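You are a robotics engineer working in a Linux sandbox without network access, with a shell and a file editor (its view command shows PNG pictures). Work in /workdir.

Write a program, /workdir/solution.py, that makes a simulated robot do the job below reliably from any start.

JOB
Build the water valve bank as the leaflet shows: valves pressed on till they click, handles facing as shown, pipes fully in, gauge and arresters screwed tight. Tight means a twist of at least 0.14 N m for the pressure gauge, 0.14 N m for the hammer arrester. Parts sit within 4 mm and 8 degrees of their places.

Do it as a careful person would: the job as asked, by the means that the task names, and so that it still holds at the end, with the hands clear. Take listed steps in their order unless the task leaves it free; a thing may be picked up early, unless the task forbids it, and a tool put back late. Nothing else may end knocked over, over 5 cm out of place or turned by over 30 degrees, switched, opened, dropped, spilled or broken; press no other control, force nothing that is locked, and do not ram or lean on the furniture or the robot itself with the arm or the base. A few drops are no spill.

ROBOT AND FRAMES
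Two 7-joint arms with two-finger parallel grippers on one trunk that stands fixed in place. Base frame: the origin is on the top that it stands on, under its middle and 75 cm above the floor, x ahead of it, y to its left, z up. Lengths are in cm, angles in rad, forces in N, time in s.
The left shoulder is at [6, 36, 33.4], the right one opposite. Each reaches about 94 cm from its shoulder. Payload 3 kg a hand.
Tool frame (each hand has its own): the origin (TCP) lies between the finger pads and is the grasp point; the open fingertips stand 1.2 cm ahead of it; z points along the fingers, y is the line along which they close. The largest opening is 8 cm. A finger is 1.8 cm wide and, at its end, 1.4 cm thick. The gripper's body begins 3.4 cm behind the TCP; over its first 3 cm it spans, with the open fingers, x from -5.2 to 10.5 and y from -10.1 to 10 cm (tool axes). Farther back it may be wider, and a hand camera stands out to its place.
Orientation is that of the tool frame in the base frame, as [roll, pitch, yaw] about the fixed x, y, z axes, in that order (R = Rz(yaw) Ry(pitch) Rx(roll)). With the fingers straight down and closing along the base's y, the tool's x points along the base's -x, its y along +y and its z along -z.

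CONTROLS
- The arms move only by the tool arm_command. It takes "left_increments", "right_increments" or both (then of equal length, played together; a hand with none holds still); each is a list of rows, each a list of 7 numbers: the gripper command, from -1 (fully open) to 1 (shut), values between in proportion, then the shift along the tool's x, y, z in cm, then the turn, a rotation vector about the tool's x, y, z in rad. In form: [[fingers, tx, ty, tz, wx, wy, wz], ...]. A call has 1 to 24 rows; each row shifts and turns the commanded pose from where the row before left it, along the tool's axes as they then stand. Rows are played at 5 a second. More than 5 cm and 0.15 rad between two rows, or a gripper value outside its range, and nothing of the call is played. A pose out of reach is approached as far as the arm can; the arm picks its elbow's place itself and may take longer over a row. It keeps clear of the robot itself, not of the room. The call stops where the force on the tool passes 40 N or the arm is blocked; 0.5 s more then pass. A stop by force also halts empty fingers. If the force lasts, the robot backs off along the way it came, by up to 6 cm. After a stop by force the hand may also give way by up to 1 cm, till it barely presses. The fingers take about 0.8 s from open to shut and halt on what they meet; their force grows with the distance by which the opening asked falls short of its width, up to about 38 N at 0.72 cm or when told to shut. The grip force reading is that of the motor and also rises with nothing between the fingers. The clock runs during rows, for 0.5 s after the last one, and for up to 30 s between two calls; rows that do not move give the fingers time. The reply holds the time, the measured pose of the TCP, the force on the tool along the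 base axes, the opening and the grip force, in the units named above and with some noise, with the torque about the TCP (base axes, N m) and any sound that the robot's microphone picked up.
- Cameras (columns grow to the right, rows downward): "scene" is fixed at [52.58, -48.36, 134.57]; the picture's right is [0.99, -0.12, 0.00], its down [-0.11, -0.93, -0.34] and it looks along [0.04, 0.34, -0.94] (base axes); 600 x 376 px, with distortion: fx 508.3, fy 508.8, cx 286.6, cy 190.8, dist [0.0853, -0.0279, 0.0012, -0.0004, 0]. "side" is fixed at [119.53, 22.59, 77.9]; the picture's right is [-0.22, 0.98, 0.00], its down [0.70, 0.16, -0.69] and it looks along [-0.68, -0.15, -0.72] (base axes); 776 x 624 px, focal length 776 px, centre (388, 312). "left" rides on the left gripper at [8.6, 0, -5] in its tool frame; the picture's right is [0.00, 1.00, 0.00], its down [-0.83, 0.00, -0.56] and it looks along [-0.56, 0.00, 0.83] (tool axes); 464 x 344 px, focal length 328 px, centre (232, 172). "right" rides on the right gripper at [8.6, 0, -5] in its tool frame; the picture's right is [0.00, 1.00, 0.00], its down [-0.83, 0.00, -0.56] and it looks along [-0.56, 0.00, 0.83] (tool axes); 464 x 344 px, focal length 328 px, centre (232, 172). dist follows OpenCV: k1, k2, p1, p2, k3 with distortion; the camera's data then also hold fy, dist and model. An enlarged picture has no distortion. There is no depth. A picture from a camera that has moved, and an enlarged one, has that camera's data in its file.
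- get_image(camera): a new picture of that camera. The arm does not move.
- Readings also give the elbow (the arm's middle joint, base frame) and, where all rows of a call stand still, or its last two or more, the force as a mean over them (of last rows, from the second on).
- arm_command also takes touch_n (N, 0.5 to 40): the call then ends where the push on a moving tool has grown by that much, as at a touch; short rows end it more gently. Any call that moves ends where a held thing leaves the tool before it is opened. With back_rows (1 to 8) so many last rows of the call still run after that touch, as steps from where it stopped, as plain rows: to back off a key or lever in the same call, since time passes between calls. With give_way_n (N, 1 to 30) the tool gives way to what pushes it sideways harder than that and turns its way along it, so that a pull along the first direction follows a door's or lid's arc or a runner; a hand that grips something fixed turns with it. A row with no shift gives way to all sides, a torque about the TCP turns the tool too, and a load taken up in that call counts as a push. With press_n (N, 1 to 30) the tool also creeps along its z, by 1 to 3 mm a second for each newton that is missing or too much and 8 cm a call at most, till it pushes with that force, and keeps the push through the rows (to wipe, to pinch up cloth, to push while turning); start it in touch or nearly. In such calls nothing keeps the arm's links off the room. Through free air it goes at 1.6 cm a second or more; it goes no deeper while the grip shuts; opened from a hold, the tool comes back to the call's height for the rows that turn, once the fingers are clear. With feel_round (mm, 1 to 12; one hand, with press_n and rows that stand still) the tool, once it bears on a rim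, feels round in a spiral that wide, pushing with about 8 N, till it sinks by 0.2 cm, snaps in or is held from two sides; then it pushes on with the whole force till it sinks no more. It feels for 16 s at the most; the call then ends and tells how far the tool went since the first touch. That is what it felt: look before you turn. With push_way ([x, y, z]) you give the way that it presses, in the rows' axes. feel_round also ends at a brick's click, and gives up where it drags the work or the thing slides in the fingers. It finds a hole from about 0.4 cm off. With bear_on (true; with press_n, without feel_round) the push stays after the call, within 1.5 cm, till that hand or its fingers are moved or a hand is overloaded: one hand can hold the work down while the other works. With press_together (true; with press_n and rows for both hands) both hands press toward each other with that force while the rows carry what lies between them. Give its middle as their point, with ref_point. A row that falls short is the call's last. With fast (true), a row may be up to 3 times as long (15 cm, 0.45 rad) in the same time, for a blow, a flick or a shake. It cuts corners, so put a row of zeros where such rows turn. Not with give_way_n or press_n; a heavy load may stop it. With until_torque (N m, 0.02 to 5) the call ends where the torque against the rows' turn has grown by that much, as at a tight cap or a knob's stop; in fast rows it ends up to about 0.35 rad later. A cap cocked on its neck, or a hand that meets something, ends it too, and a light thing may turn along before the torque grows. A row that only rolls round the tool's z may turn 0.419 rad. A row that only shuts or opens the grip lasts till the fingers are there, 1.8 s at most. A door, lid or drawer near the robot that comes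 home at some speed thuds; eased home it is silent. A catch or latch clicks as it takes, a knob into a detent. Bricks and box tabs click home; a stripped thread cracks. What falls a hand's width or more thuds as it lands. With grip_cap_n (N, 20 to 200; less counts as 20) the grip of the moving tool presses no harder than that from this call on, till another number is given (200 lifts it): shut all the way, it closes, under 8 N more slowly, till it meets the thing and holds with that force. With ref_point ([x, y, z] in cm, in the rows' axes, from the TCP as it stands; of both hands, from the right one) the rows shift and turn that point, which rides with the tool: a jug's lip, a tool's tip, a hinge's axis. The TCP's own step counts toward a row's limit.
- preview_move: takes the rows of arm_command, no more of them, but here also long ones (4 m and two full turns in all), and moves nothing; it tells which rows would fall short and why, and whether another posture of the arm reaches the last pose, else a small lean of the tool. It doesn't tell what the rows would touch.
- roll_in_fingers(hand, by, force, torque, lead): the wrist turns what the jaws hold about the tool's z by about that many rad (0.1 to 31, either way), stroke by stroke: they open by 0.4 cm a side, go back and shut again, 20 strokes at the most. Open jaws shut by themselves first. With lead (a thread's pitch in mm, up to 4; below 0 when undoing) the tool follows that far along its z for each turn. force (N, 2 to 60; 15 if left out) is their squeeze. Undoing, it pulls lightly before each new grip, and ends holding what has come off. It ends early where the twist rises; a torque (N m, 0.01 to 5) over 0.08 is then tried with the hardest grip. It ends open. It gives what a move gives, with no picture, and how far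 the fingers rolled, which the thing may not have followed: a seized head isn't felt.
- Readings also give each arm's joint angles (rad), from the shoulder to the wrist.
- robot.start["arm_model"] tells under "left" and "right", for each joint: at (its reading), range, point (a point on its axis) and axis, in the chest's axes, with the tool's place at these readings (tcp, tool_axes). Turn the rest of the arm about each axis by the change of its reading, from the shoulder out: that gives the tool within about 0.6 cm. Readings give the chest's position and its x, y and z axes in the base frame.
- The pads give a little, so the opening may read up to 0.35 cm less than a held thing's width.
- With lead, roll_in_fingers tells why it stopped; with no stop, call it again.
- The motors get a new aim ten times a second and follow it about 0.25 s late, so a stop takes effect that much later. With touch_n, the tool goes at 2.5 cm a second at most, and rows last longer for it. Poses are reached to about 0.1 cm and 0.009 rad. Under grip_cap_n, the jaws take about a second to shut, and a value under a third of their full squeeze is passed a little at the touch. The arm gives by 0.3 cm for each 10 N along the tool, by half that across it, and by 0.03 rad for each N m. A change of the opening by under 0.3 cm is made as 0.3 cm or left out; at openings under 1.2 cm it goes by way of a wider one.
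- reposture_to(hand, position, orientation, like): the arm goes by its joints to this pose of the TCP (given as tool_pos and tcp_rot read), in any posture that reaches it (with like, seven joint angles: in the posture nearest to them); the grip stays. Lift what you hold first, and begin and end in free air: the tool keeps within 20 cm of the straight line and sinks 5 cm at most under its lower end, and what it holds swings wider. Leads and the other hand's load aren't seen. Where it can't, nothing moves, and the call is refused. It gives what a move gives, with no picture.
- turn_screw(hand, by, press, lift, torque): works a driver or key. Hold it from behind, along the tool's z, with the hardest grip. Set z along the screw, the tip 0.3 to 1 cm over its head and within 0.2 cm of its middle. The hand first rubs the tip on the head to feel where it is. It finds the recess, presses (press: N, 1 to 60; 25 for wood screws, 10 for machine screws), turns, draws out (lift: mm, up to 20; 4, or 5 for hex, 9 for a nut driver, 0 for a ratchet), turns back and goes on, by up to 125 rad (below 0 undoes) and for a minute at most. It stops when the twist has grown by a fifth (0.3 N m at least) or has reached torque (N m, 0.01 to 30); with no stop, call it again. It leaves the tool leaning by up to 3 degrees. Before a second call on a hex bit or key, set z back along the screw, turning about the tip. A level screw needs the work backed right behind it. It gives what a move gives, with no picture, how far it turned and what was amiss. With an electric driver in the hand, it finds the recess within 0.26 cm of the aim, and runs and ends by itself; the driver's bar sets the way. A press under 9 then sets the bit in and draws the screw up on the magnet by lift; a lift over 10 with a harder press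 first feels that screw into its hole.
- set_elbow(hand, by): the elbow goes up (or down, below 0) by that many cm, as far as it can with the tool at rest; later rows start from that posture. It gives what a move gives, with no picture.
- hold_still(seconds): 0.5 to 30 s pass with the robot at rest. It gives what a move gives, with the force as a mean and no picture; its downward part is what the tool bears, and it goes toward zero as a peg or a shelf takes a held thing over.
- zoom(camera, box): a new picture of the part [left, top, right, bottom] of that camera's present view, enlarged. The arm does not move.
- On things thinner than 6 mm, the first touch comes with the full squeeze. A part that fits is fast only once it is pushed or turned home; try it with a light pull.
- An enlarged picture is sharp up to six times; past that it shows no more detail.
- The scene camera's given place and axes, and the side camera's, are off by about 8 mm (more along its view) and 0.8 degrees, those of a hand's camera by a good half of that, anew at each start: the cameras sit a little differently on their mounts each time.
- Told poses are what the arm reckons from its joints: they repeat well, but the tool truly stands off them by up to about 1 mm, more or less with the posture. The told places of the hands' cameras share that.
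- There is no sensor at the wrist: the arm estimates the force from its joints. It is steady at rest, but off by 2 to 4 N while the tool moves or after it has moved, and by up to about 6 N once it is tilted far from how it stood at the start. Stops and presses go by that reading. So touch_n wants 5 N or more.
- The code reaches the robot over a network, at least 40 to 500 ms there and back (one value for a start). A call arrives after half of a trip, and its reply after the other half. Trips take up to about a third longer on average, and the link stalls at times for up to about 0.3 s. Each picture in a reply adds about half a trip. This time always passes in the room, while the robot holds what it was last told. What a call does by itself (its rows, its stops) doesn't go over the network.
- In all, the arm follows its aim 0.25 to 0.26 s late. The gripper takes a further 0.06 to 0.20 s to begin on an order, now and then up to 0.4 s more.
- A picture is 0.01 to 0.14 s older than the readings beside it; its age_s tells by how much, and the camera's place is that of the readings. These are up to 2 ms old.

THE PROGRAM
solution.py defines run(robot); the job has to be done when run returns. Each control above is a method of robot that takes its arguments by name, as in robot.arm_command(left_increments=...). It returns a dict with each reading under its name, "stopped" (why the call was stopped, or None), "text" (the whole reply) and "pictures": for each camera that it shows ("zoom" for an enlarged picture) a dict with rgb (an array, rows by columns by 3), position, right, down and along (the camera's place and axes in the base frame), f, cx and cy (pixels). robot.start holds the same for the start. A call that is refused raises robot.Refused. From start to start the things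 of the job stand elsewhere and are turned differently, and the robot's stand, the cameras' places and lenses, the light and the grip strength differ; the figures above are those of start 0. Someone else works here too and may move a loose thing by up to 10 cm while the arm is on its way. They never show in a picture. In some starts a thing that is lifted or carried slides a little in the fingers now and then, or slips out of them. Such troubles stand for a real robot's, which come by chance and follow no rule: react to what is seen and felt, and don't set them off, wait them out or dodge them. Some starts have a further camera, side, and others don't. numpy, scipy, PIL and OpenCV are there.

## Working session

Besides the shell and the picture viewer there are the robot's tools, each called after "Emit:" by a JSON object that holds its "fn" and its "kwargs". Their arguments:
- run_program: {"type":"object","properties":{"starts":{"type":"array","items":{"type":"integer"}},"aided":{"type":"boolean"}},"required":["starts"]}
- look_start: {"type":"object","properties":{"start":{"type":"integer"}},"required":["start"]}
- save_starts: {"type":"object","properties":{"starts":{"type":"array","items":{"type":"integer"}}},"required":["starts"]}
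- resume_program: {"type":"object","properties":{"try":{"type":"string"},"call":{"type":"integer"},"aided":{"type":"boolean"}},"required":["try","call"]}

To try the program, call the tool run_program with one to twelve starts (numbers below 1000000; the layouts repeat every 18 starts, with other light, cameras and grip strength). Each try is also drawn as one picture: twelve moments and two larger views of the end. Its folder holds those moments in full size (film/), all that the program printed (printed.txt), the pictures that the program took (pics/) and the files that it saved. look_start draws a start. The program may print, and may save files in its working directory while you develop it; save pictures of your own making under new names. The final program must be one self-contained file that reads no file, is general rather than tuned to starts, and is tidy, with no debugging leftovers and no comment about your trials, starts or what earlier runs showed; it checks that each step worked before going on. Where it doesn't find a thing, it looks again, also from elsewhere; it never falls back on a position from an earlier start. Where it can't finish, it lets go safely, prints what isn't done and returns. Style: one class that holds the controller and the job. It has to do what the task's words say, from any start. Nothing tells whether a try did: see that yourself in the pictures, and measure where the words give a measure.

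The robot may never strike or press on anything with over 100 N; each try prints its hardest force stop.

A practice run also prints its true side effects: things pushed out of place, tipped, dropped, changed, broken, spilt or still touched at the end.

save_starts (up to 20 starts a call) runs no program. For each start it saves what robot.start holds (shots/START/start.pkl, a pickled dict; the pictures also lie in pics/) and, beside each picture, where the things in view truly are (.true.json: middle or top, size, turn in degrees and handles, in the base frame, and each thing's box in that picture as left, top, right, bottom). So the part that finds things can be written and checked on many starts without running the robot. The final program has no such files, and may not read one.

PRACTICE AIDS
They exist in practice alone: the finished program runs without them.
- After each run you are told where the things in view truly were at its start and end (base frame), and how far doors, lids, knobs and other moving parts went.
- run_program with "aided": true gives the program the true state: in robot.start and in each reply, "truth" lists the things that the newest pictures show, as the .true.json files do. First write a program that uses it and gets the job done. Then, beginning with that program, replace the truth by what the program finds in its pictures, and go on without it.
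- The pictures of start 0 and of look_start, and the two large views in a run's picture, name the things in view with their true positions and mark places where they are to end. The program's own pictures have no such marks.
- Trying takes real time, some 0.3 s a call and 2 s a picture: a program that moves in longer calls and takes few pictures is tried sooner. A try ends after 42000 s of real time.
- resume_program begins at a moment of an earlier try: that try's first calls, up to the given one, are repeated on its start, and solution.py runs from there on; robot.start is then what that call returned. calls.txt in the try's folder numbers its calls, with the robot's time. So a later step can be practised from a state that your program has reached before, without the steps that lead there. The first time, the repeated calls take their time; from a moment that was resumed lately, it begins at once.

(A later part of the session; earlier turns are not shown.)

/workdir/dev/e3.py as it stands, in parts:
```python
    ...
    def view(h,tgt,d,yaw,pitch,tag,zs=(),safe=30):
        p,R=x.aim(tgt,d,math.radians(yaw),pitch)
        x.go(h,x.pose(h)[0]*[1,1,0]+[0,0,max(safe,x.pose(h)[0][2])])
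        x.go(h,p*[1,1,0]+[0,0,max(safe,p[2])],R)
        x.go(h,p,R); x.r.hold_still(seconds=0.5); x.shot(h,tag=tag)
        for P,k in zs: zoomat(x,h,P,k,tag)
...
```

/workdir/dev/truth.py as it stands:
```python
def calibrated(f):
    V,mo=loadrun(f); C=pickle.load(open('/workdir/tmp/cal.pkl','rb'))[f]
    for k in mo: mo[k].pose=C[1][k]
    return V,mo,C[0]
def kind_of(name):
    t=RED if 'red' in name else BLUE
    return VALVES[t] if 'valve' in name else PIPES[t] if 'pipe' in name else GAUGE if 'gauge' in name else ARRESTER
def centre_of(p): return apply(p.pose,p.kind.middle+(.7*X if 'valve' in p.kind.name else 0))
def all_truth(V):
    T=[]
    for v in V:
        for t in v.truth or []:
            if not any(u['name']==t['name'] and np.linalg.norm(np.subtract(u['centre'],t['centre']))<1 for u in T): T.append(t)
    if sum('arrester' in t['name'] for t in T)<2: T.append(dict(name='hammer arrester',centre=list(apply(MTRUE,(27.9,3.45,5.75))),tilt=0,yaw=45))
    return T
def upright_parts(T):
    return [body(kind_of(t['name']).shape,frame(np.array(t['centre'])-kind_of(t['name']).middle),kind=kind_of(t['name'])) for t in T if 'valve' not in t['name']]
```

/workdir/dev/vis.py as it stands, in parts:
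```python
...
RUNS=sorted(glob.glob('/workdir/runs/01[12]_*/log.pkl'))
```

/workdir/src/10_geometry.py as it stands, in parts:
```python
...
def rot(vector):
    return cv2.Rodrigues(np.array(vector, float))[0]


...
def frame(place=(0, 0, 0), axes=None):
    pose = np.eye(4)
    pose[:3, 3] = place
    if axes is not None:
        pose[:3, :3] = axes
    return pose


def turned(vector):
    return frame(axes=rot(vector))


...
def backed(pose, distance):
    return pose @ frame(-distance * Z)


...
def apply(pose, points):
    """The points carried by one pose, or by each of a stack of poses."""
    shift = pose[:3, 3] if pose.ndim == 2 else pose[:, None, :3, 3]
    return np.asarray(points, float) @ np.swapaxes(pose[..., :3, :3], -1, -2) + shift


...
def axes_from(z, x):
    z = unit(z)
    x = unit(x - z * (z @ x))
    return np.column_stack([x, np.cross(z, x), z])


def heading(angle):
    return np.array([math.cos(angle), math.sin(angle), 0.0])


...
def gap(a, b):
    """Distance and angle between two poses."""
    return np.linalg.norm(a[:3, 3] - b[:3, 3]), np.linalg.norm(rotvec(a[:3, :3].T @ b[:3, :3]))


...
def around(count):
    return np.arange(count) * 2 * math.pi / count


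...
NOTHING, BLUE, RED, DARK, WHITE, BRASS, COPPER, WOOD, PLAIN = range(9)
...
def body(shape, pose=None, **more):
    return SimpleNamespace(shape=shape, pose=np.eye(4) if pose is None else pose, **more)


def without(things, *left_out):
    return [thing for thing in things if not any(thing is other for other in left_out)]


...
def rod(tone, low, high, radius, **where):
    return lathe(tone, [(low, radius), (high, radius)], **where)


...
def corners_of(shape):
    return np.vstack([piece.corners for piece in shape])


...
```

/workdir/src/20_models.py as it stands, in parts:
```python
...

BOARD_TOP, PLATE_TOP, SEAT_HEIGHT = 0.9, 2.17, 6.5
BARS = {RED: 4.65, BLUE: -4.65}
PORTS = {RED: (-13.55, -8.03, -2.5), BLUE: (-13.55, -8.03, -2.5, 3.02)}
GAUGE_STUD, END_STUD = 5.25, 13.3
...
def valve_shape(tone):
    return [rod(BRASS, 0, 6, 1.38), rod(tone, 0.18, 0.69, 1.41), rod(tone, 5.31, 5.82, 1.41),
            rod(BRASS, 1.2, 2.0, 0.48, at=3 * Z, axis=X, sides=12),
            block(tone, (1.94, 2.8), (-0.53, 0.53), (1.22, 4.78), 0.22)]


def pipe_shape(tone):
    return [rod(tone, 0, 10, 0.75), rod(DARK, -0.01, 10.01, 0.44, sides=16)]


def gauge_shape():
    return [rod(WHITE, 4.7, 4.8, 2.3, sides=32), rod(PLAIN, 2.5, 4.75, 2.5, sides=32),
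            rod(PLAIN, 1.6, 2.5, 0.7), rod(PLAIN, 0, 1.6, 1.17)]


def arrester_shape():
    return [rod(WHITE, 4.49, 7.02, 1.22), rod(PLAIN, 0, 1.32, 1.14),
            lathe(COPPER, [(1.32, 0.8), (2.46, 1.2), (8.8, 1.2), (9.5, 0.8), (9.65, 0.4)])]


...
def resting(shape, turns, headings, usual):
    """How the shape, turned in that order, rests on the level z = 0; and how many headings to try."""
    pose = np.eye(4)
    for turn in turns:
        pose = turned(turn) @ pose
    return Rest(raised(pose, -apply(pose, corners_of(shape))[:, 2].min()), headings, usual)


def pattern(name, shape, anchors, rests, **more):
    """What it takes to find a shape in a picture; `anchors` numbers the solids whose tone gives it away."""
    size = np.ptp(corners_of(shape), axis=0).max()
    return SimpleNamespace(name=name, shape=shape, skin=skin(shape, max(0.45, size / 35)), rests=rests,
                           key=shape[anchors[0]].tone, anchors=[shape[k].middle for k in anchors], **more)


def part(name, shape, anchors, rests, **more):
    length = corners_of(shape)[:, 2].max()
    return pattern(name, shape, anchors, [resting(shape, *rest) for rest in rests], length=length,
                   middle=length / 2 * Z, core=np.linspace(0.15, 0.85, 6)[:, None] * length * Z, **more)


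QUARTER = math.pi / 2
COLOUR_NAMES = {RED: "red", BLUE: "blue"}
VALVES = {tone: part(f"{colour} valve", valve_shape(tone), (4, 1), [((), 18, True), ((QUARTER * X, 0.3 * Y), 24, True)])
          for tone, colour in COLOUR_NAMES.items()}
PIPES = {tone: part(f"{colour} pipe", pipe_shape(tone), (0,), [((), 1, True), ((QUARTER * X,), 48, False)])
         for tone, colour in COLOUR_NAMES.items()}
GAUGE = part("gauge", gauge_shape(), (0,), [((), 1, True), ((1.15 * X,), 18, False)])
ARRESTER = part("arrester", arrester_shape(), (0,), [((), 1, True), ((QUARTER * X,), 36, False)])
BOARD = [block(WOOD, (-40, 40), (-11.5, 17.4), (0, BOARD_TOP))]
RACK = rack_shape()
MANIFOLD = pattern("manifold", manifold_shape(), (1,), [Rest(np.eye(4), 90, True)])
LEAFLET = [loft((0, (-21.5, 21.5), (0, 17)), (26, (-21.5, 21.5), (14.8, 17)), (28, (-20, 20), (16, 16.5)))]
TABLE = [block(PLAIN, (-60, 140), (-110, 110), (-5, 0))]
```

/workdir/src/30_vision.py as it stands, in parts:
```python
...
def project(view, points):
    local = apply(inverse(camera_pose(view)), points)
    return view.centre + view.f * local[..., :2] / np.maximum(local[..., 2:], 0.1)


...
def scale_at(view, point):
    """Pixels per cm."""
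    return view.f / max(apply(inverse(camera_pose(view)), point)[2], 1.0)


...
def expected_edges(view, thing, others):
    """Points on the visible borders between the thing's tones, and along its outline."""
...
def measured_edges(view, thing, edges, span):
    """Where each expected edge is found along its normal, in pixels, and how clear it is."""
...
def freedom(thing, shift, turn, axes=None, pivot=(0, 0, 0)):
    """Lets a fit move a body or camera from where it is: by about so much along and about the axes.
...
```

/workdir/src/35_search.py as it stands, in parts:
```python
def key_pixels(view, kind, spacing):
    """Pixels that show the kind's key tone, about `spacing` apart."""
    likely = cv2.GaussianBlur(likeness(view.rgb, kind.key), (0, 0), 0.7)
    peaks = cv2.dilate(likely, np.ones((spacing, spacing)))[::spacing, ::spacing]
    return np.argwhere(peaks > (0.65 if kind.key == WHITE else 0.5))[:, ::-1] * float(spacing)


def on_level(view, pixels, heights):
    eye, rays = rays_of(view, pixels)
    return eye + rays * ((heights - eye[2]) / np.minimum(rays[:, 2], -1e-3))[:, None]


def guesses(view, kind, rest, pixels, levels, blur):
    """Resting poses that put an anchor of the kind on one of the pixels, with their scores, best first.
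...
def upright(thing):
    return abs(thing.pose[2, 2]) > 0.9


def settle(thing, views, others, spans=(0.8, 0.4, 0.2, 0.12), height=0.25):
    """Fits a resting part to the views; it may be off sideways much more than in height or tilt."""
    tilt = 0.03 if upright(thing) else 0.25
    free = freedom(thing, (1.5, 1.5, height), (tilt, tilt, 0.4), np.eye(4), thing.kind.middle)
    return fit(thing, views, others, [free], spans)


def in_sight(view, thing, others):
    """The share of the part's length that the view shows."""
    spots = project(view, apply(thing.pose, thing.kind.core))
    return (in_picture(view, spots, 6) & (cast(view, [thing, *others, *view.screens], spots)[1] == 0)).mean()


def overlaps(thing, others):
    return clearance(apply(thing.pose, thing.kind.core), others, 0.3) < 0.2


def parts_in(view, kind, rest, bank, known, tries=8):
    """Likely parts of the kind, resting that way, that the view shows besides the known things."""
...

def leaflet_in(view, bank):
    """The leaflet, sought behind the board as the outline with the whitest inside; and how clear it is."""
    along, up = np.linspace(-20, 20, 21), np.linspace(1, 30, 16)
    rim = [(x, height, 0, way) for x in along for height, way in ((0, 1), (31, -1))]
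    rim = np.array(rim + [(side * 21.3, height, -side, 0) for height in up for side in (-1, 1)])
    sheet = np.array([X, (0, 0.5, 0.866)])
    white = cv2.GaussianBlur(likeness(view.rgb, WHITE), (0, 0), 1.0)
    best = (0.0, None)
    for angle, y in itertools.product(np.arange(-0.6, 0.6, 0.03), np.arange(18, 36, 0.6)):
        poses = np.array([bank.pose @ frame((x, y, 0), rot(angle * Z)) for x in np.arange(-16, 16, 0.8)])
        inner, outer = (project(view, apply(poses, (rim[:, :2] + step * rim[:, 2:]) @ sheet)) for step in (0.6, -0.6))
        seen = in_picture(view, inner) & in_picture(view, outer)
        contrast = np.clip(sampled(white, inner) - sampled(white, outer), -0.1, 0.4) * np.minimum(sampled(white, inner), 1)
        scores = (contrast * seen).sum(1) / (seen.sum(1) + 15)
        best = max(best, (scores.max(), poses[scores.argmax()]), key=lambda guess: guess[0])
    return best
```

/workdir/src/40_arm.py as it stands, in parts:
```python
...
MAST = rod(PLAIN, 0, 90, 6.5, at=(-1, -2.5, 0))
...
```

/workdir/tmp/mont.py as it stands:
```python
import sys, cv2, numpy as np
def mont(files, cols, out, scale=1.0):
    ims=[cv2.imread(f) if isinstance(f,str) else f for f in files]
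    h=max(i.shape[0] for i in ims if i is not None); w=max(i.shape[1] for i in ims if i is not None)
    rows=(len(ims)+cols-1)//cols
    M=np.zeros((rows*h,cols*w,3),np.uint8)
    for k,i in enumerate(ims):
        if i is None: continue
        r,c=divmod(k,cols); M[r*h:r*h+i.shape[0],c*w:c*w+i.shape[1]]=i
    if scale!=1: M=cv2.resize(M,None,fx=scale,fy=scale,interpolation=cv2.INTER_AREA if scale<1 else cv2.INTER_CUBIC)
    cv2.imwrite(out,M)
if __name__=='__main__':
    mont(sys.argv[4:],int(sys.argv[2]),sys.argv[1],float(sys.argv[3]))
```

View /workdir/tmp/m.png

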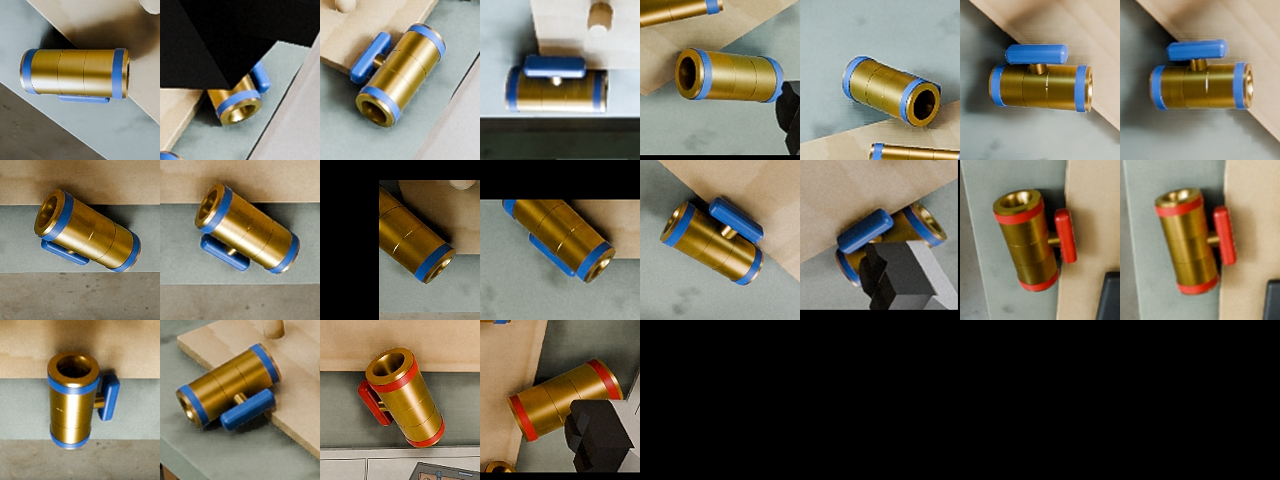

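```bash
cd /workdir && cat dev/e7.py dev/e5.py; grep -v "^ *$" runs/010_start4/printed.txt | cut -c1-260 | head -50; cat tmp/a4.py | head -20
```

```text
def rep(x,h,p,R,like):
    x.upd(x.r.reposture_to(hand=h,position=[float(v) for v in p],orientation=[float(v) for v in Rot.from_matrix(R).as_euler('xyz')],like=like)); print('rep',x.st['time'],x.st[h+'_joint angles'])
def G(w): return 1-w/4
def run(robot):
    x=X(robot); h='right'
    x.go('left',[58,40,38],down(math.pi))
    R=down(0.); mid=np.array([27.1,4.8,2.4]); p=mid+[1.0,0,0]
    x.go(h,[45,-5,25],down(math.pi*1.5)); x.go(h,p+[0,0,15],R); x.grip(h,G(5.6)); x.go(h,p+[0,0,5],R); x.shot(h)
    x.go(h,p,R,step=1,touch_n=6); x.shot(h); say(x,h,x.grip(h,1),'grip'); x.shot(h)
    x.go(h,p+[0,0,15],R); say(x,h,robot.hold_still(seconds=1),'lifted'); x.shot(h)
    a=unit([0,1,1.]); d=unit([0,1,-1.]); o=np.array([45,-5,22.]); RA=ax(d,-a)
    x.go(h,o,RA); say(x,h,robot.hold_still(seconds=1),'shown'); x.shot(h)
    # handle along +yA (world -y at pickup), axis 0.7 to the other side
    c,s=math.cos(.3),math.sin(.3); hd=RA@[0,c,s]; axis0=o+RA@[0,-.7,.12]
    xb=RA@[0,math.cos(.3+.4),math.sin(.3+.4)]; RB=ax(-a,xb)
    x.go('left',axis0+a*14,RB); x.grip('left',G(4.0)); x.shot('left')
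    x.go('left',axis0+a*7,RB); x.shot('left')
    x.go('left',axis0+a*3.4,RB,step=1,touch_n=6); x.shot('left'); zoomat(x,'scene',o,5)
    say(x,'left',x.grip('left',1),'B grip'); say(x,h,x.grip(h,G(6)),'A open')
    x.go(h,o-d*8,RA); x.go(h,[40,-40,30],down(math.pi*1.5)); x.shot('left')
    h='left'; dst=Mw(-13.5,4.7,6.5)
    R=down(math.radians(315)); R=R@rotv([0,0,.4])
    x.go(h,dst+[0,0,14],R); x.go(h,dst+[0,0,8.4],R); x.go(h,dst+[0,0,8.4],R); x.shot(h); tr(x,'valve',dst)
    say(x,h,robot.arm_command(left_increments=[[1,0,0,.15,0,0,0]]*24,touch_n=5),'touch'); tr(x,'valve',dst)
    say(x,h,robot.arm_command(left_increments=[[1,0,0,0,0,0,0]]*8,press_n=28,feel_round=3),'feel'); tr(x,'valve',dst)
    say(x,h,robot.arm_command(left_increments=[[1,0,0,0,0,0,0]]*12,press_n=28),'press'); tr(x,'valve',dst)
    say(x,h,robot.arm_command(left_increments=[[1,0,0,-.05,0,0,0]]*10+[[1,0,0,0,0,0,0]]*3,touch_n=6),'pull'); tr(x,'valve',dst)
    x.grip(h,G(4)); x.go(h,dst+[0,0,22]); x.shot(h); tr(x,'valve',dst)
    src=np.array([69.2,19.2,.9]); R=down(math.radians(270))
    x.go(h,src+[0,0,22],R); x.grip(h,G(3)); x.go(h,src+[0,0,13],R); x.go(h,src+[0,0,8.3],R); say(x,h,x.grip(h,1),'pipe grip')
    x.go(h,src+[0,0,23],R); x.shot(h); x.go(h,dst+[0,0,18],R); x.go(h,dst+[0,0,15],R); x.go(h,dst+[0,0,15],R); x.shot(h)
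    say(x,h,robot.arm_command(left_increments=[[1,0,0,.15,0,0,0]]*24,touch_n=5),'touch'); tr(x,'pipe',dst)
    say(x,h,robot.arm_command(left_increments=[[1,0,0,0,0,0,0]]*8,press_n=28,feel_round=3),'feel'); tr(x,'pipe',dst)
    say(x,h,robot.arm_command(left_increments=[[1,0,0,0,0,0,0]]*12,press_n=28),'press'); tr(x,'pipe',dst)
    say(x,h,robot.arm_command(left_increments=[[1,0,0,-.05,0,0,0]]*10+[[1,0,0,0,0,0,0]]*3,touch_n=6),'pull'); tr(x,'pipe',dst)
    x.grip(h,G(3)); x.go(h,dst+[0,0,22]); x.shot(h); tr(x,'',dst)
    x.save()
def run(robot):
    x=X(robot); h='left'
    x.go('right',[40,-45,35],down(math.pi))
    for name,src,dst,grip_h,yaw in (('gauge',np.array([71.3,37.4,.9]),Mw(5.35,4.67,6.32),3.8,math.radians(180)),('arrester',Mw(22.3,3.45,.9),Mw(13.43,4.67,6.32),8.0,math.radians(225))):
        x.go(h,src+[0,0,20],down(yaw)); x.grip(h,-1 if name=='gauge' else -.1); x.go(h,src+[0,0,grip_h],down(yaw)); x.go(h,src+[0,0,grip_h],down(yaw))
        say(x,h,x.grip(h,1),'grip')
        x.go(h,src+[0,0,22]); say(x,h,robot.hold_still(seconds=.5),'lifted'); x.shot(h)
        R=down(math.radians(225))
        x.go(h,dst+[0,0,16],R); x.go(h,dst+[0,0,grip_h+2.0],R); x.go(h,dst+[0,0,grip_h+2.0],R); x.shot(h); zoomat(x,'side',dst+[0,0,2],6)
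        say(x,h,robot.arm_command(left_increments=[[1,0,0,.1,0,0,0]]*20,touch_n=5),'touch')
        say(x,h,robot.arm_command(left_increments=[[1,0,0,0,0,0,0]]*8,press_n=8,feel_round=3),'feel')
        zoomat(x,'side',dst+[0,0,2],6); tr(x,name,dst)
        for k in range(5):
            r=robot.roll_in_fingers(hand=h,by=6.28,force=15,torque=.2,lead=2.0); say(x,h,r,'roll'); tr(x,name,dst)
            if 'twist' in r['text'] and 'reached' in r['text']: break
        zoomat(x,'side',dst+[0,0,2],6)
        x.g[h]=-1 if name=='gauge' else -.1
        x.grip(h,x.g[h]); x.go(h,dst+[0,0,18])
    x.save()
left go [58 40 38] err [ 0.06  0.   -0.01] [-0.001  0.003 -0.002] t 1.1 q [-0.089, -0.108, 0.012, 2.068, 0.002, 1.183, -0.079] F [-0.9, -2.1, -0.9]
right go [45 -5 25] err [-0.04  0.05 -0.11] [-0.003  0.004  0.004] t 4.4 q [0.475, -0.037, 0.197, 2.342, 0.009, 0.841, -0.909] F [0.4, -0.9, -0.4]
right go [28.1  4.8 17.4] err [0.09 0.03 0.1 ] [ 0.001 -0.003 -0.004] t 7.6 q [0.689, 0.019, 0.384, 2.512, -0.016, 0.611, -2.053] F [-1.7, 0.2, 0.4]
right grip -0.3999999999999999 5.59 0.1 None
right go [28.1  4.8  7.4] err [ 0.04 -0.01 -0.01] [-0.001 -0.002  0.002] t 10.5 q [0.728, 0.304, 0.304, 2.505, -0.262, 0.358, -1.88] F [-0.6, 0.1, 0.8]
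right go [28.1  4.8  2.4] err [-0.04  0.05 -0.07] [ 0.002 -0.002  0.002] t 13.9 q [0.827, 0.449, 0.187, 2.464, -0.344, 0.246, -1.815] F [0.1, 0.5, 1.1]
right grip 1 4.1 29.3 None
grip t 16.2 [28.06, 4.84, 2.34] [-3.14, -0.003, 0.002] F [-0.1, 0.5, 1.2] T [-0.14, -0.02, 0.11] w 4.1 29.3 [] []
right go [28.1  4.8 17.4] err [ 0.05 -0.08 -0.02] [-0.002  0.005  0.   ] t 18.4 q [0.649, 0.021, 0.421, 2.512, -0.009, 0.616, -2.065] F [-0.1, 1.2, -2.0]
lifted t 20.2 [28.15, 4.75, 17.38] [3.14, 0.005, 0.002] F [-0.2, 1.1, -1.7] T [-0.1, -0.05, 0.06] w 4.1 29.9 [] []
right go [45. -5. 22.] err [-0.04  0.02  0.1 ] [ 0.004 -0.005 -0.001] t 24.2 q [0.412, -0.038, 0.147, 2.519, 1.358, 0.665, -2.145] F [-1.1, 1.3, -1.5]
shown t 26.1 [44.93, -4.97, 22.07] [-3.133, 0.787, -1.566] F [-1.3, 1.2, -1.6] T [-0.04, -0.08, -0.02] w 4.1 30.0 [] []
left go [45.7   4.98 31.81] err [-0.13  0.02 -0.01] [0.004 0.    0.001] t 29.2 q [0.415, -0.227, 0.105, 2.482, 1.105, 0.778, -0.963] F [1.6, -1.0, 0.7]
left grip 0.0 4.0 0.0 None
left go [4.570e+01 3.000e-02 2.686e+01] err [ 0.02 -0.1   0.01] [-0.005  0.003  0.003] t 32.5 q [0.478, -0.052, 0.162, 2.419, 1.262, 0.649, -1.066] F [-2.6, -4.5, -0.4]
left go [45.7  -2.51 24.32] err [-0.02  0.06  0.04] [0.004 0.    0.003] t 35.2 q [0.506, 0.038, 0.192, 2.377, 1.323, 0.583, -1.11] F [1.2, -1.9, -0.9]
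left grip 1 2.59 30.0 None
B grip t 38.0 [45.66, -2.45, 24.37] [-2.49, 0.471, 2.607] F [0.4, -3.5, -1.7] T [0.09, 0.21, -0.14] w 2.59 30.0 [] []
right grip -0.5 6.02 0.1 None
A open t 39.2 [44.95, -4.99, 22.01] [-3.133, 0.787, -1.566] F [-1.6, 0.6, -0.1] T [0.01, -0.12, -0.04] w 6.02 0.1 [] []
right go [ 45.   -10.66  27.66] err [-0.03 -0.06 -0.04] [ 0.005  0.004 -0.004] t 40.5 q [0.33, -0.237, 0.07, 2.588, 1.15, 0.819, -2.009] F [-1.8, -0.6, 0.0]
right go [ 40 -40  30] err [0.09 0.02 0.21] [-0.004 -0.002 -0.   ] t 42.7 q [-0.155, -0.618, 0.04, 2.738, 0.023, 1.019, -1.705] F [1.2, -0.8, 0.1]
left go [38.4  -0.92 20.5 ] err [ 0.08 -0.02 -0.06] [-0.001 -0.006 -0.002] t 48.6 q [-0.789, -0.969, 1.539, 2.316, 1.086, 1.19, 2.073] F [-0.1, -3.8, -1.2]
left go [38.4  -0.92 14.9 ] err [0.01 0.06 0.02] [-0.004  0.005 -0.003] t 49.9 q [-0.862, -0.974, 1.686, 2.33, 1.18, 1.103, 2.033] F [-0.2, -1.3, 1.5]
left go [38.4  -0.92 14.9 ] err [-0.02 -0.02  0.04] [ 0.004 -0.005 -0.004] t 50.9 q [-0.855, -0.981, 1.686, 2.33, 1.178, 1.096, 2.04] F [-0.9, -1.0, 1.3]
  TRUTH [([38.9, -1.3, 12.4], 45.0, 1)]
touch t 55.6 [38.41, -0.94, 13.21] [-3.137, 0.002, -1.188] F [-2.0, -2.6, 0.6] T [0.19, -0.29, 0.08] w 2.59 30.2 ["stopped in row 14 (left hand): the force on the tool changed by as much as was asked; the commanded pose now lies on the row's line, as far along
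  TRUTH [([38.9, -1.4, 10.7], 43.0, 2)]
feel t 59.6 [38.46, -1.04, 12.06] [-3.138, 0.003, -1.187] F [-1.4, -3.2, 2.4] T [0.18, -0.15, -0.05] w 2.54 30.0 ['the left tool went since the first touch: [0.05, -0.09, -1.0]', 'heard: snap', 'stopped in row 8 (left hand): it sank and bears again, or is held
  TRUTH [([38.9, -1.5, 9.5], 40.0, 1)]
press t 63.4 [38.5, -1.12, 12.03] [-3.14, 0.002, -1.187] F [-8.1, -0.5, 29.2] T [0.2, 0.13, -0.11] w 2.54 30.1 [] []
  TRUTH [([38.9, -1.5, 9.5], 40.0, 0)]
pull t 65.1 [38.49, -1.11, 12.03] [-3.14, 0.002, -1.187] F [0.9, -1.9, 2.2] T [0.06, 0.07, -0.1] w 2.54 30.1 ["stopped in row 2 (left hand): the force on the tool changed by as much as was asked; the commanded pose now lies on the row's line, as far along as t
  TRUTH [([38.9, -1.5, 9.5], 40.0, 0)]
left grip 0.0 3.94 0.1 None
left go [38.4  -0.92 28.5 ] err [-0.06  0.02 -0.01] [-0.001 -0.003 -0.   ] t 68.8 q [-0.757, -1.073, 1.333, 2.241, 1.038, 1.433, 2.073] F [-0.5, -1.9, -1.0]
  TRUTH [([38.9, -1.5, 9.5], 40.0, 0)]
left go [69.2 19.2 22.9] err [ 0.    0.12 -0.01] [ 0.     0.009 -0.005] t 72.5 q [-1.895, -0.981, 1.813, 1.688, 0.988, 1.314, 1.279] F [-2.2, -2.7, 1.5]
left grip 0.25 2.94 0.0 None
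left go [69.2 19.2 13.9] err [0.03 0.03 0.  ] [ 0.005 -0.004  0.005] t 75.2 q [-1.93, -1.08, 1.93, 1.726, 1.098, 1.176, 1.25] F [-2.1, -1.3, -0.2]
left go [69.2 19.2  9.2] err [ 0.01 -0.07 -0.03] [-0.004 -0.002 -0.003] t 76.5 q [-1.963, -1.134, 2.002, 1.717, 1.159, 1.119, 1.22] F [-0.8, -2.0, 2.8]
left grip 1 1.51 29.8 None
pipe grip t 77.9 [69.2, 19.14, 9.12] [-3.14, -0.004, -1.574] F [0.2, -1.8, 2.3] T [0.16, 0.08, -0.04] w 1.51 29.8 [] []
left go [69.2 19.2 23.9] err [ 0.03 -0.01  0.14] [ 0.     0.004 -0.001] t 79.7 q [-1.887, -0.97, 1.796, 1.681, 0.977, 1.326, 1.288] F [-1.9, -1.7, 0.3]
left go [38.4  -0.92 24.5 ] err [-0.07 -0.06 -0.16] [ 0.003 -0.006  0.002] t 82.9 q [-0.754, -0.986, 1.438, 2.29, 1.033, 1.283, 1.71] F [1.4, -2.2, -0.1]
left go [38.4  -0.92 21.5 ] err [ 0.1  -0.03  0.01] [-0.004  0.009  0.002] t 83.9 q [-0.791, -0.997, 1.506, 2.3, 1.093, 1.251, 1.682] F [-1.1, -1.3, 0.7]
left go [38.4  -0.92 21.5 ] err [ 0.   -0.06  0.02] [ 0.004 -0.004  0.002] t 85.0 q [-0.78, -1.005, 1.504, 2.306, 1.091, 1.244, 1.688] F [-0.2, -2.6, 0.9]
touch t 88.4 [38.41, -0.97, 20.46] [-3.136, -0.002, -1.569] F [-2.2, -0.6, -1.8] T [0.01, -0.1, -0.21] w 1.51 29.5 ["stopped in row 10 (left hand): the force on the tool changed by as much as was asked; the commanded pose now lies on the row's line, as far alo
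  TRUTH [([38.4, -0.9, 17.2], 45.0, 1)]
feel t 107.8 [38.19, -0.81, 18.33] [-3.131, -0.005, -1.59] F [0.6, -4.9, 9.9] T [-0.09, -0.32, -0.15] w 1.49 29.9 ['the left tool went since the first touch: [-0.24, 0.14, -0.12]'] []
exec(open('/workdir/dev/vis.py').read()); exec(open('/workdir/dev/truth.py').read())
S={k:[] for k in range(9)}; W=[]
for f in RUNS:
    V,mo,M=calibrated(f); T=all_truth(V); parts=upright_parts(T)
    blobs=[body([rod(PLAIN,0,7,4.5)],frame([*t['centre'][:2],0])) for t in T if 'valve' in t['name']]
    B=[body(MANIFOLD.shape,M),body(BOARD,M),body([block(NOTHING,(-60,45),(-16,21),(-1,0))],M)]+parts+blobs
    for v in V:
        if v.cam=='side' or v.tag=='whole': continue
        g=np.stack(np.meshgrid(np.arange(0,v.size[0],3),np.arange(0,v.size[1],3)),-1)
        d,o,t=cast(v,B+v.screens,g); lab=(o*16+t).reshape(g.shape[:2]).astype(np.float32); t=t.reshape(lab.shape); o=o.reshape(lab.shape)
        ok=(cv2.erode(lab,np.ones((3,3)))==cv2.dilate(lab,np.ones((3,3))))&(o>=0); c=v.rgb[g[...,1],g[...,0]]
        for k in range(8):
            x=c[ok&(t==k)]
            if len(x)>5: S[k].append(x[np.random.randint(len(x),size=60)])
        for p in parts:
            if 0:
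                pass
        w=c[ok&(t==WHITE)]; tb=c[ok&(t==NOTHING)]
        if len(w)>10 and len(tb)>10: W.append((f[-11:-8],v.cam,v.tag[:10],np.median(w,0),np.median(tb,0),np.median(c[ok&(t==WOOD)],0)))
for w in W[::3]: print(*w)
```

```bash
cd /workdir && python3 - <<'E'
s=open('src/20_models.py').read()
a=s.index('def part(name'); b=s.index('BOARD = [')
s=s[:a]+'''QUARTER = math.pi / 2
MOUNT, PASS, SHIFT = range(3)
Grasp = namedtuple("Grasp", "pose width use cost")


def grasps(use, width, heights, spins, pitches=around(24), depths=(0, 0.35, 0.7), offset=0.0):
    """Tool poses in a part's frame: closing across its axis, pitched away from it, stopping short by a depth.

    They serve to MOUNT the part, to PASS it to the other hand, or just to SHIFT it to a better place.
    """
    return [Grasp(frame(height * Z + math.copysign(offset, math.cos(spin)) * heading(spin), rot((spin - QUARTER) * Z))
                  @ backed(turned((math.pi + pitch) * Y), depth), width, use, 2 * use + depth + 0.3 * k)
            for (k, height), spin, pitch, depth in itertools.product(enumerate(heights), spins, pitches, depths)]


def round_grasps(width, top, low, low_width):
    return (grasps(MOUNT, width, [top], around(24), [0], [0]) + grasps(PASS, low_width, [low], around(24))
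            + grasps(SHIFT, width, [top], around(24), depths=[0]))


def valve_grasps():
    def sides(spin, *offsets):
        return [spin + half + sign * offset for half in (0, math.pi) for offset in offsets for sign in {-1, 1}][::1]

    beside = sides(QUARTER, 0.1, 0.3, 0.5)
    by_ends = [Grasp(frame(3 * Z, axes_from(heading(angle), heading(angle - side * QUARTER))) @ frame(-depth * Z),
                     6.0, SHIFT, 4 + depth) for angle in around(24) for side in (-1, 1) for depth in (0, 0.35)]
    handle_in_view = [grasp._replace(cost=0.5 * (grasp.pose[0, 0] < 0))
                      for grasp in grasps(MOUNT, 2.7, [5.4], beside, [0], [0])]
    return (handle_in_view + by_ends + grasps(SHIFT, 2.7, [5.0], beside, depths=[0])
            + grasps(PASS, 4.15, (2.0, 2.5, 3.0), [0, math.pi] + sides(0, 0.3), depths=(0, 0.3), offset=0.7)
            + grasps(PASS, 2.7, (2.0, 2.5, 3.0), sides(QUARTER, 0.1, 0.35, 0.6, 0.85)))


def part(name, shape, anchors, rests, holds, entry, threaded=False, handle=False):
    """A kind of part; `entry` is how high above its seat it stands when it only just meets its mate."""
    length = corners_of(shape)[:, 2].max()
    flips = [np.eye(4)] if threaded else [np.eye(4), frame(length * Z, rot(math.pi * X))]
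    return pattern(name, shape, anchors, [resting(shape, *rest) for rest in rests], middle=length / 2 * Z,
                   core=np.linspace(0.15, 0.85, 6)[:, None] * length * Z, length=length, flips=flips,
                   grasps=holds, entry=entry, threaded=threaded, handle=handle)


COLOUR_NAMES = {RED: "red", BLUE: "blue"}
VALVES = {tone: part(f"{colour} valve", valve_shape(tone), (4, 1), [((), 18, True), ((QUARTER * X, 0.3 * Y), 24, True)],
                     valve_grasps(), 2.18, handle=True) for tone, colour in COLOUR_NAMES.items()}
PIPES = {tone: part(f"{colour} pipe", pipe_shape(tone), (0,), [((), 1, True), ((QUARTER * X,), 48, False)],
                    round_grasps(1.5, 8.3, 4.5, 1.5), 2.3) for tone, colour in COLOUR_NAMES.items()}
GAUGE = part("gauge", gauge_shape(), (0,), [((), 1, True), ((1.15 * X,), 18, False)],
             round_grasps(5.0, 3.8, 0.7, 2.2), 1.18, threaded=True)
ARRESTER = part("arrester", arrester_shape(), (0,), [((), 1, True), ((QUARTER * X,), 36, False)],
                round_grasps(2.4, 8.0, 4.2, 2.4), 1.18, threaded=True)
KINDS = [GAUGE, ARRESTER, *VALVES.values(), *PIPES.values()]

Seat = namedtuple("Seat", "name kind pose")


def leaflet_steps():
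    """Every part's place on the manifold, in the leaflet's order. All handles point to the COLD side."""
    def seat(kind, where, x, tone, height=SEAT_HEIGHT):
        return Seat(f"{kind.name} {where}", kind, frame((x, BARS[tone], height), rot(-QUARTER * Z)))

    steps = [seat(GAUGE, "on the HOT bar", GAUGE_STUD, RED), seat(ARRESTER, "on the HOT bar", END_STUD, RED),
             seat(ARRESTER, "on the COLD bar", END_STUD, BLUE)]
    for kinds, height in ((VALVES, SEAT_HEIGHT), (PIPES, PIPE_HEIGHT)):
        steps += [seat(kinds[tone], f"at port {k + 1}", x, tone, height)
                  for tone in (RED, BLUE) for k, x in enumerate(PORTS[tone])]
    return steps


STEPS = leaflet_steps()
'''+s[b:]
s=s.replace("BOARD_TOP, PLATE_TOP, SEAT_HEIGHT = 0.9, 2.17, 6.5","BOARD_TOP, PLATE_TOP, SEAT_HEIGHT, PIPE_HEIGHT = 0.9, 2.17, 6.5, 10.2")
s=s.replace("for sign in {-1, 1}][::1]","for sign in (-1, 1)]")
open('src/20_models.py','w').write(s)

s=open('src/35_search.py').read()
a=s.index('def leaflet_in')
s=s[:a]+'''def confirmed(thing, views, others):
    """A copy of the part fitted to all views that show it; one view alone counts for less."""
    views = [view for view in views if in_sight(view, thing, others) > 0.45]
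    rolls = (0, -0.5, 0.5) if thing.kind.handle and not upright(thing) else (0,)
    trials = [body(thing.shape, thing.pose @ turned(roll * Z), kind=thing.kind) for roll in rolls]
    for trial in trials:
        trial.match = settle(trial, views, others, height=0.25 * min(len(views), 2) + 0.01) - 0.15 * (len(views) < 2)
    return max(trials, key=lambda trial: trial.match)


def new_parts(views, kinds, usual, bank, known):
    """Parts that the views agree on besides the known things, resting in their usual ways or not."""
    hints = [thing for view in views for kind in kinds for rest in kind.rests if rest.usual == usual
             for thing in parts_in(view, kind, rest, bank, known)]
    hints.sort(key=lambda thing: -thing.match - thing.score)
    found = []
    for enough in (0.78, 0.62):
        for hint in hints:
            if hint.match > 0.45 and not overlaps(hint, found):
                thing = confirmed(hint, views, known + found)
                hint.match = thing.match
                if thing.match > enough and not overlaps(thing, known + found):
                    found.append(thing)
    return sorted(found, key=lambda thing: -thing.match)


def manifold_in(view):
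    """The manifold as the view shows it, or None."""
    scale = scale_at(view, on_level(view, view.size[None] / 2, np.zeros(1))[0])
    pixels = key_pixels(view, MANIFOLD, max(2, round(0.5 * scale)))[:6000]
    if not len(pixels):
        return None
    found = guesses(view, MANIFOLD, MANIFOLD.rests[0], pixels, np.zeros(len(pixels)), max(1.5, 0.4 * scale))
    for _, pose in found[:3]:
        bank = body(MANIFOLD.shape, pose)
        if fit(bank, [view], [], [freedom(bank, (3, 3, 0.001), (1e-4, 1e-4, 0.1))], (2, 1, 0.5)) > 0.55:
            return bank
    return None


'''+s[a:]
open('src/35_search.py','w').write(s)
E
cat > tmp/a7.py <<'E'
exec(open('/workdir/dev/vis.py').read()); exec(open('/workdir/dev/truth.py').read())
ims=[]; stats={}
PED=body([MAST]+[rod(PLAIN,0,38,9,at=(6,s*36,0)) for s in(1,-1)])
for f in RUNS:
    V,mo,M=calibrated(f); bank=body(MANIFOLD.shape,M); T=all_truth(V)
    fix=[bank,body(BOARD,M),body(LEAFLET,leaflet_in(V[0],bank)[1])]; t0=time.time(); out=[]
    U=[v for v in V if (v.cam=='scene' and v.tag=='tile') or v.tag.startswith('far')]
    U=U[:3]+U[3::2]
    for v in U: v.screens.append(PED)
    got=new_parts(U,KINDS,True,bank,fix)
    for p in got:
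        kind=p.kind; c=centre_of(p); d=min((np.linalg.norm(c-t['centre']),i) for i,t in enumerate(T) if kind_of(t['name']) is kind)
        good=d[0]<1.0 and upright(p)==(T[d[1]]['tilt']<20); p.t=d[1] if good else -1
        stats.setdefault((kind.name.split()[-1],good),[]).append((p.match,d[0]))
        if (not good) or (good and p.match<.7): out.append(f"{'ok' if good else 'BAD'} {kind.name} m{p.match:.2f} d{d[0]:.1f}")
    hit={p.t for p in got}; t1=time.time()
    ms=[]
    for c in mo: mo[c].pose=np.eye(4)
    for v in V:
        if v.tag=='whole' or (v.tag=='cal' and not any(w.tag=='cal' and w.cam==v.cam for w in V[:[w is v for w in V].index(True)])):
            b=manifold_in(v); ms.append((v.cam,None if b is None else round(float(gap(b.pose,M)[0]),1)))
    print(f[-16:-8],len(U),round(t1-t0,1),'missed',[t['name'] for i,t in enumerate(T) if i not in hit],out,ms,round(time.time()-t1,1),flush=True)
for k,x in sorted(stats.items()): x=np.array(x); print(k,len(x),'match',np.percentile(x[:,0],[0,10,50,90,100]).round(2),'d',np.percentile(x[:,1],[50,90,100]).round(2))
E
time python3 tmp/a7.py
```

```text
start100 6 26.5 missed ['red pipe', 'red pipe', 'blue valve'] ['BAD red pipe m0.82 d1.6', 'BAD blue pipe m0.78 d22.5', 'BAD red pipe m0.76 d1.6', 'ok red valve m0.64 d0.5', 'ok blue valve m0.64 d0.3'] [('scene', 1.2), ('side', None), ('left', 0.8), ('right', 0.9)] 4.2
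start112 6 26.0 missed ['red pipe', 'red pipe'] ['BAD red pipe m0.80 d1.1', 'BAD blue valve m0.68 d24.5', 'BAD red pipe m0.67 d1.2', 'ok blue valve m0.64 d0.8'] [('scene', 3.0), ('side', 1.0), ('left', None), ('right', 0.4)] 7.0
start114 7 33.1 missed ['blue pipe', 'red pipe', 'blue valve'] ['ok red pipe m0.64 d0.2'] [('scene', 0.2), ('side', 1.5), ('left', None), ('right', None)] 11.2
start116 7 28.9 missed ['red pipe'] ['ok red valve m0.69 d0.6'] [('scene', 2.3), ('side', 0.6), ('left', 0.4), ('right', 0.5)] 8.4
start117 7 29.7 missed [] ['ok blue pipe m0.70 d0.2', 'ok red pipe m0.69 d0.4', 'ok red pipe m0.65 d0.1', 'ok red pipe m0.65 d0.2'] [('scene', 2.7), ('side', 0.8), ('left', 0.5), ('right', 0.2)] 9.6
start119 7 34.3 missed ['blue pipe', 'red pipe', 'hammer arrester'] ['BAD blue pipe m0.81 d1.4', 'BAD blue pipe m0.81 d20.7', 'ok blue valve m0.68 d0.3', 'ok red pipe m0.68 d0.2', 'ok blue pipe m0.66 d0.2', 'ok red pipe m0.63 d0.2', 'ok blue pipe m0.62 d0.3'] [('scene', 0.9), ('side', 0.6), ('left', 1.2), ('right', None)] 7.8
start120 7 39.7 missed ['blue pipe'] ['ok blue pipe m0.67 d0.3', 'ok blue valve m0.67 d0.1', 'ok red valve m0.66 d0.7', 'ok red pipe m0.64 d0.5', 'ok red pipe m0.64 d0.6', 'ok red pipe m0.64 d0.2', 'BAD blue pipe m0.63 d1.0'] [('scene', 0.7), ('side', 1.1), ('left', None), ('right', 0.7)] 7.6
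start122 7 28.9 missed [] ['BAD blue pipe m0.84 d20.4', 'ok blue valve m0.69 d0.2', 'ok red pipe m0.67 d0.4', 'ok blue pipe m0.65 d0.2', 'ok red pipe m0.64 d0.4'] [('scene', 0.8), ('side', 0.7), ('left', 0.6), ('right', 0.1)] 8.5
start125 7 30.9 missed ['red pipe'] ['ok blue valve m0.69 d0.3', 'ok red pipe m0.65 d0.4', 'ok red pipe m0.62 d0.9'] [('scene', 1.8), ('side', 0.8), ('left', 0.5), ('right', 0.2)] 11.2
('arrester', np.True_) 17 match [0.73 0.82 0.88 0.92 0.93] d [0.23 0.58 0.7 ]
('gauge', np.True_) 9 match [0.73 0.74 0.79 0.92 0.92] d [0.28 0.46 0.64]
('pipe', np.False_) 9 match [0.63 0.66 0.8  0.82 0.84] d [ 1.56 21.11 22.54]
('pipe', np.True_) 52 match [0.62 0.64 0.74 0.89 0.99] d [0.34 0.6  0.98]
('valve', np.False_) 1 match [0.68 0.68 0.68 0.68 0.68] d [24.49 24.49 24.49]
('valve', np.True_) 61 match [0.64 0.69 0.81 0.91 0.94] d [0.25 0.61 0.83]
real	6m4.242s
user	7m50.137s
sys	0m0.291s
```

```bash
cd /workdir && cat >> dev/vis.py <<'E'
def quality(view,bodies,others=(),k=2,span=.15,crop=None):
    im=cv2.resize(np.clip(view.rgb,0,255).astype(np.uint8)[:,:,::-1].copy(),None,fx=k,fy=k,interpolation=cv2.INTER_CUBIC); P=[]
    for b in bodies:
        e=expected_edges(view,b,without(list(bodies)+list(others),b))
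        if e is None: continue
        sc=scale_at(view,apply(b.pose,e.points.mean(0))); f,tr,cl=measured_edges(view,b,e,int(np.clip(span*sc,2,40)))
        for p,a,t,c in zip(project(view,apply(b.pose,e.points)),f,tr,cl):
            if t>0: P.append(p); cv2.circle(im,(int(((p[0]+.5)*k-.5)*16),int(((p[1]+.5)*k-.5)*16)),int(6*k),(255,0,255) if c<.3 else (0,255,0) if abs(a)<1+.05*sc else (0,255,255),-1,cv2.LINE_AA,4)
    if crop and P:
        c=(np.min(P,0)+np.max(P,0))/2*k; im=cv2.getRectSubPix(im,crop,(float(c[0]),float(c[1])))
    return im
E
cat > tmp/b3.py <<'E'
exec(open('/workdir/dev/vis.py').read()); exec(open('/workdir/dev/truth.py').read())
ims=[]
for f in RUNS[::2]+RUNS[5:6]:
    V,mo,M=calibrated(f); bank=body(MANIFOLD.shape,M); T=all_truth(V); P=upright_parts(T)
    for v in V:
        if v.tag.startswith('far') and 'pipe' in v.tag:
            v.screens.append(body(RACK,M)); ms=[]
            for p in P:
                if in_sight(v,p,without(P,p))>.45: ms.append(round(settle(p,[v],without(P,p)+[bank,body(BOARD,M)]),2))
            print(f[-16:-8],ms); ims.append(quality(v,P,[bank,body(BOARD,M)],crop=(600,500)))
mont(ims,3,'tmp/m.png')
E
python3 tmp/b3.py
```

```text
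start100 [np.float64(0.93), np.float64(0.68), np.float64(0.56)]
start114 [np.float64(0.95), np.float64(0.92), np.float64(1.0), np.float64(0.82), np.float64(0.85), np.float64(0.97)]
start117 [np.float64(0.94), np.float64(0.82), np.float64(0.82)]
start120 [np.float64(0.94), np.float64(0.92), np.float64(0.92), np.float64(0.99), np.float64(0.57), np.float64(0.77), np.float64(0.85), np.float64(0.87), np.float64(0.92)]
start125 [np.float64(0.93), np.float64(0.95), np.float64(0.89), np.float64(0.97), np.float64(0.59), np.float64(0.84), np.float64(0.97)]
start119 [np.float64(0.93), np.float64(0.87), np.float64(0.88), np.float64(0.94), np.float64(0.79), np.float64(0.78), np.float64(0.86), np.float64(0.92)]
```

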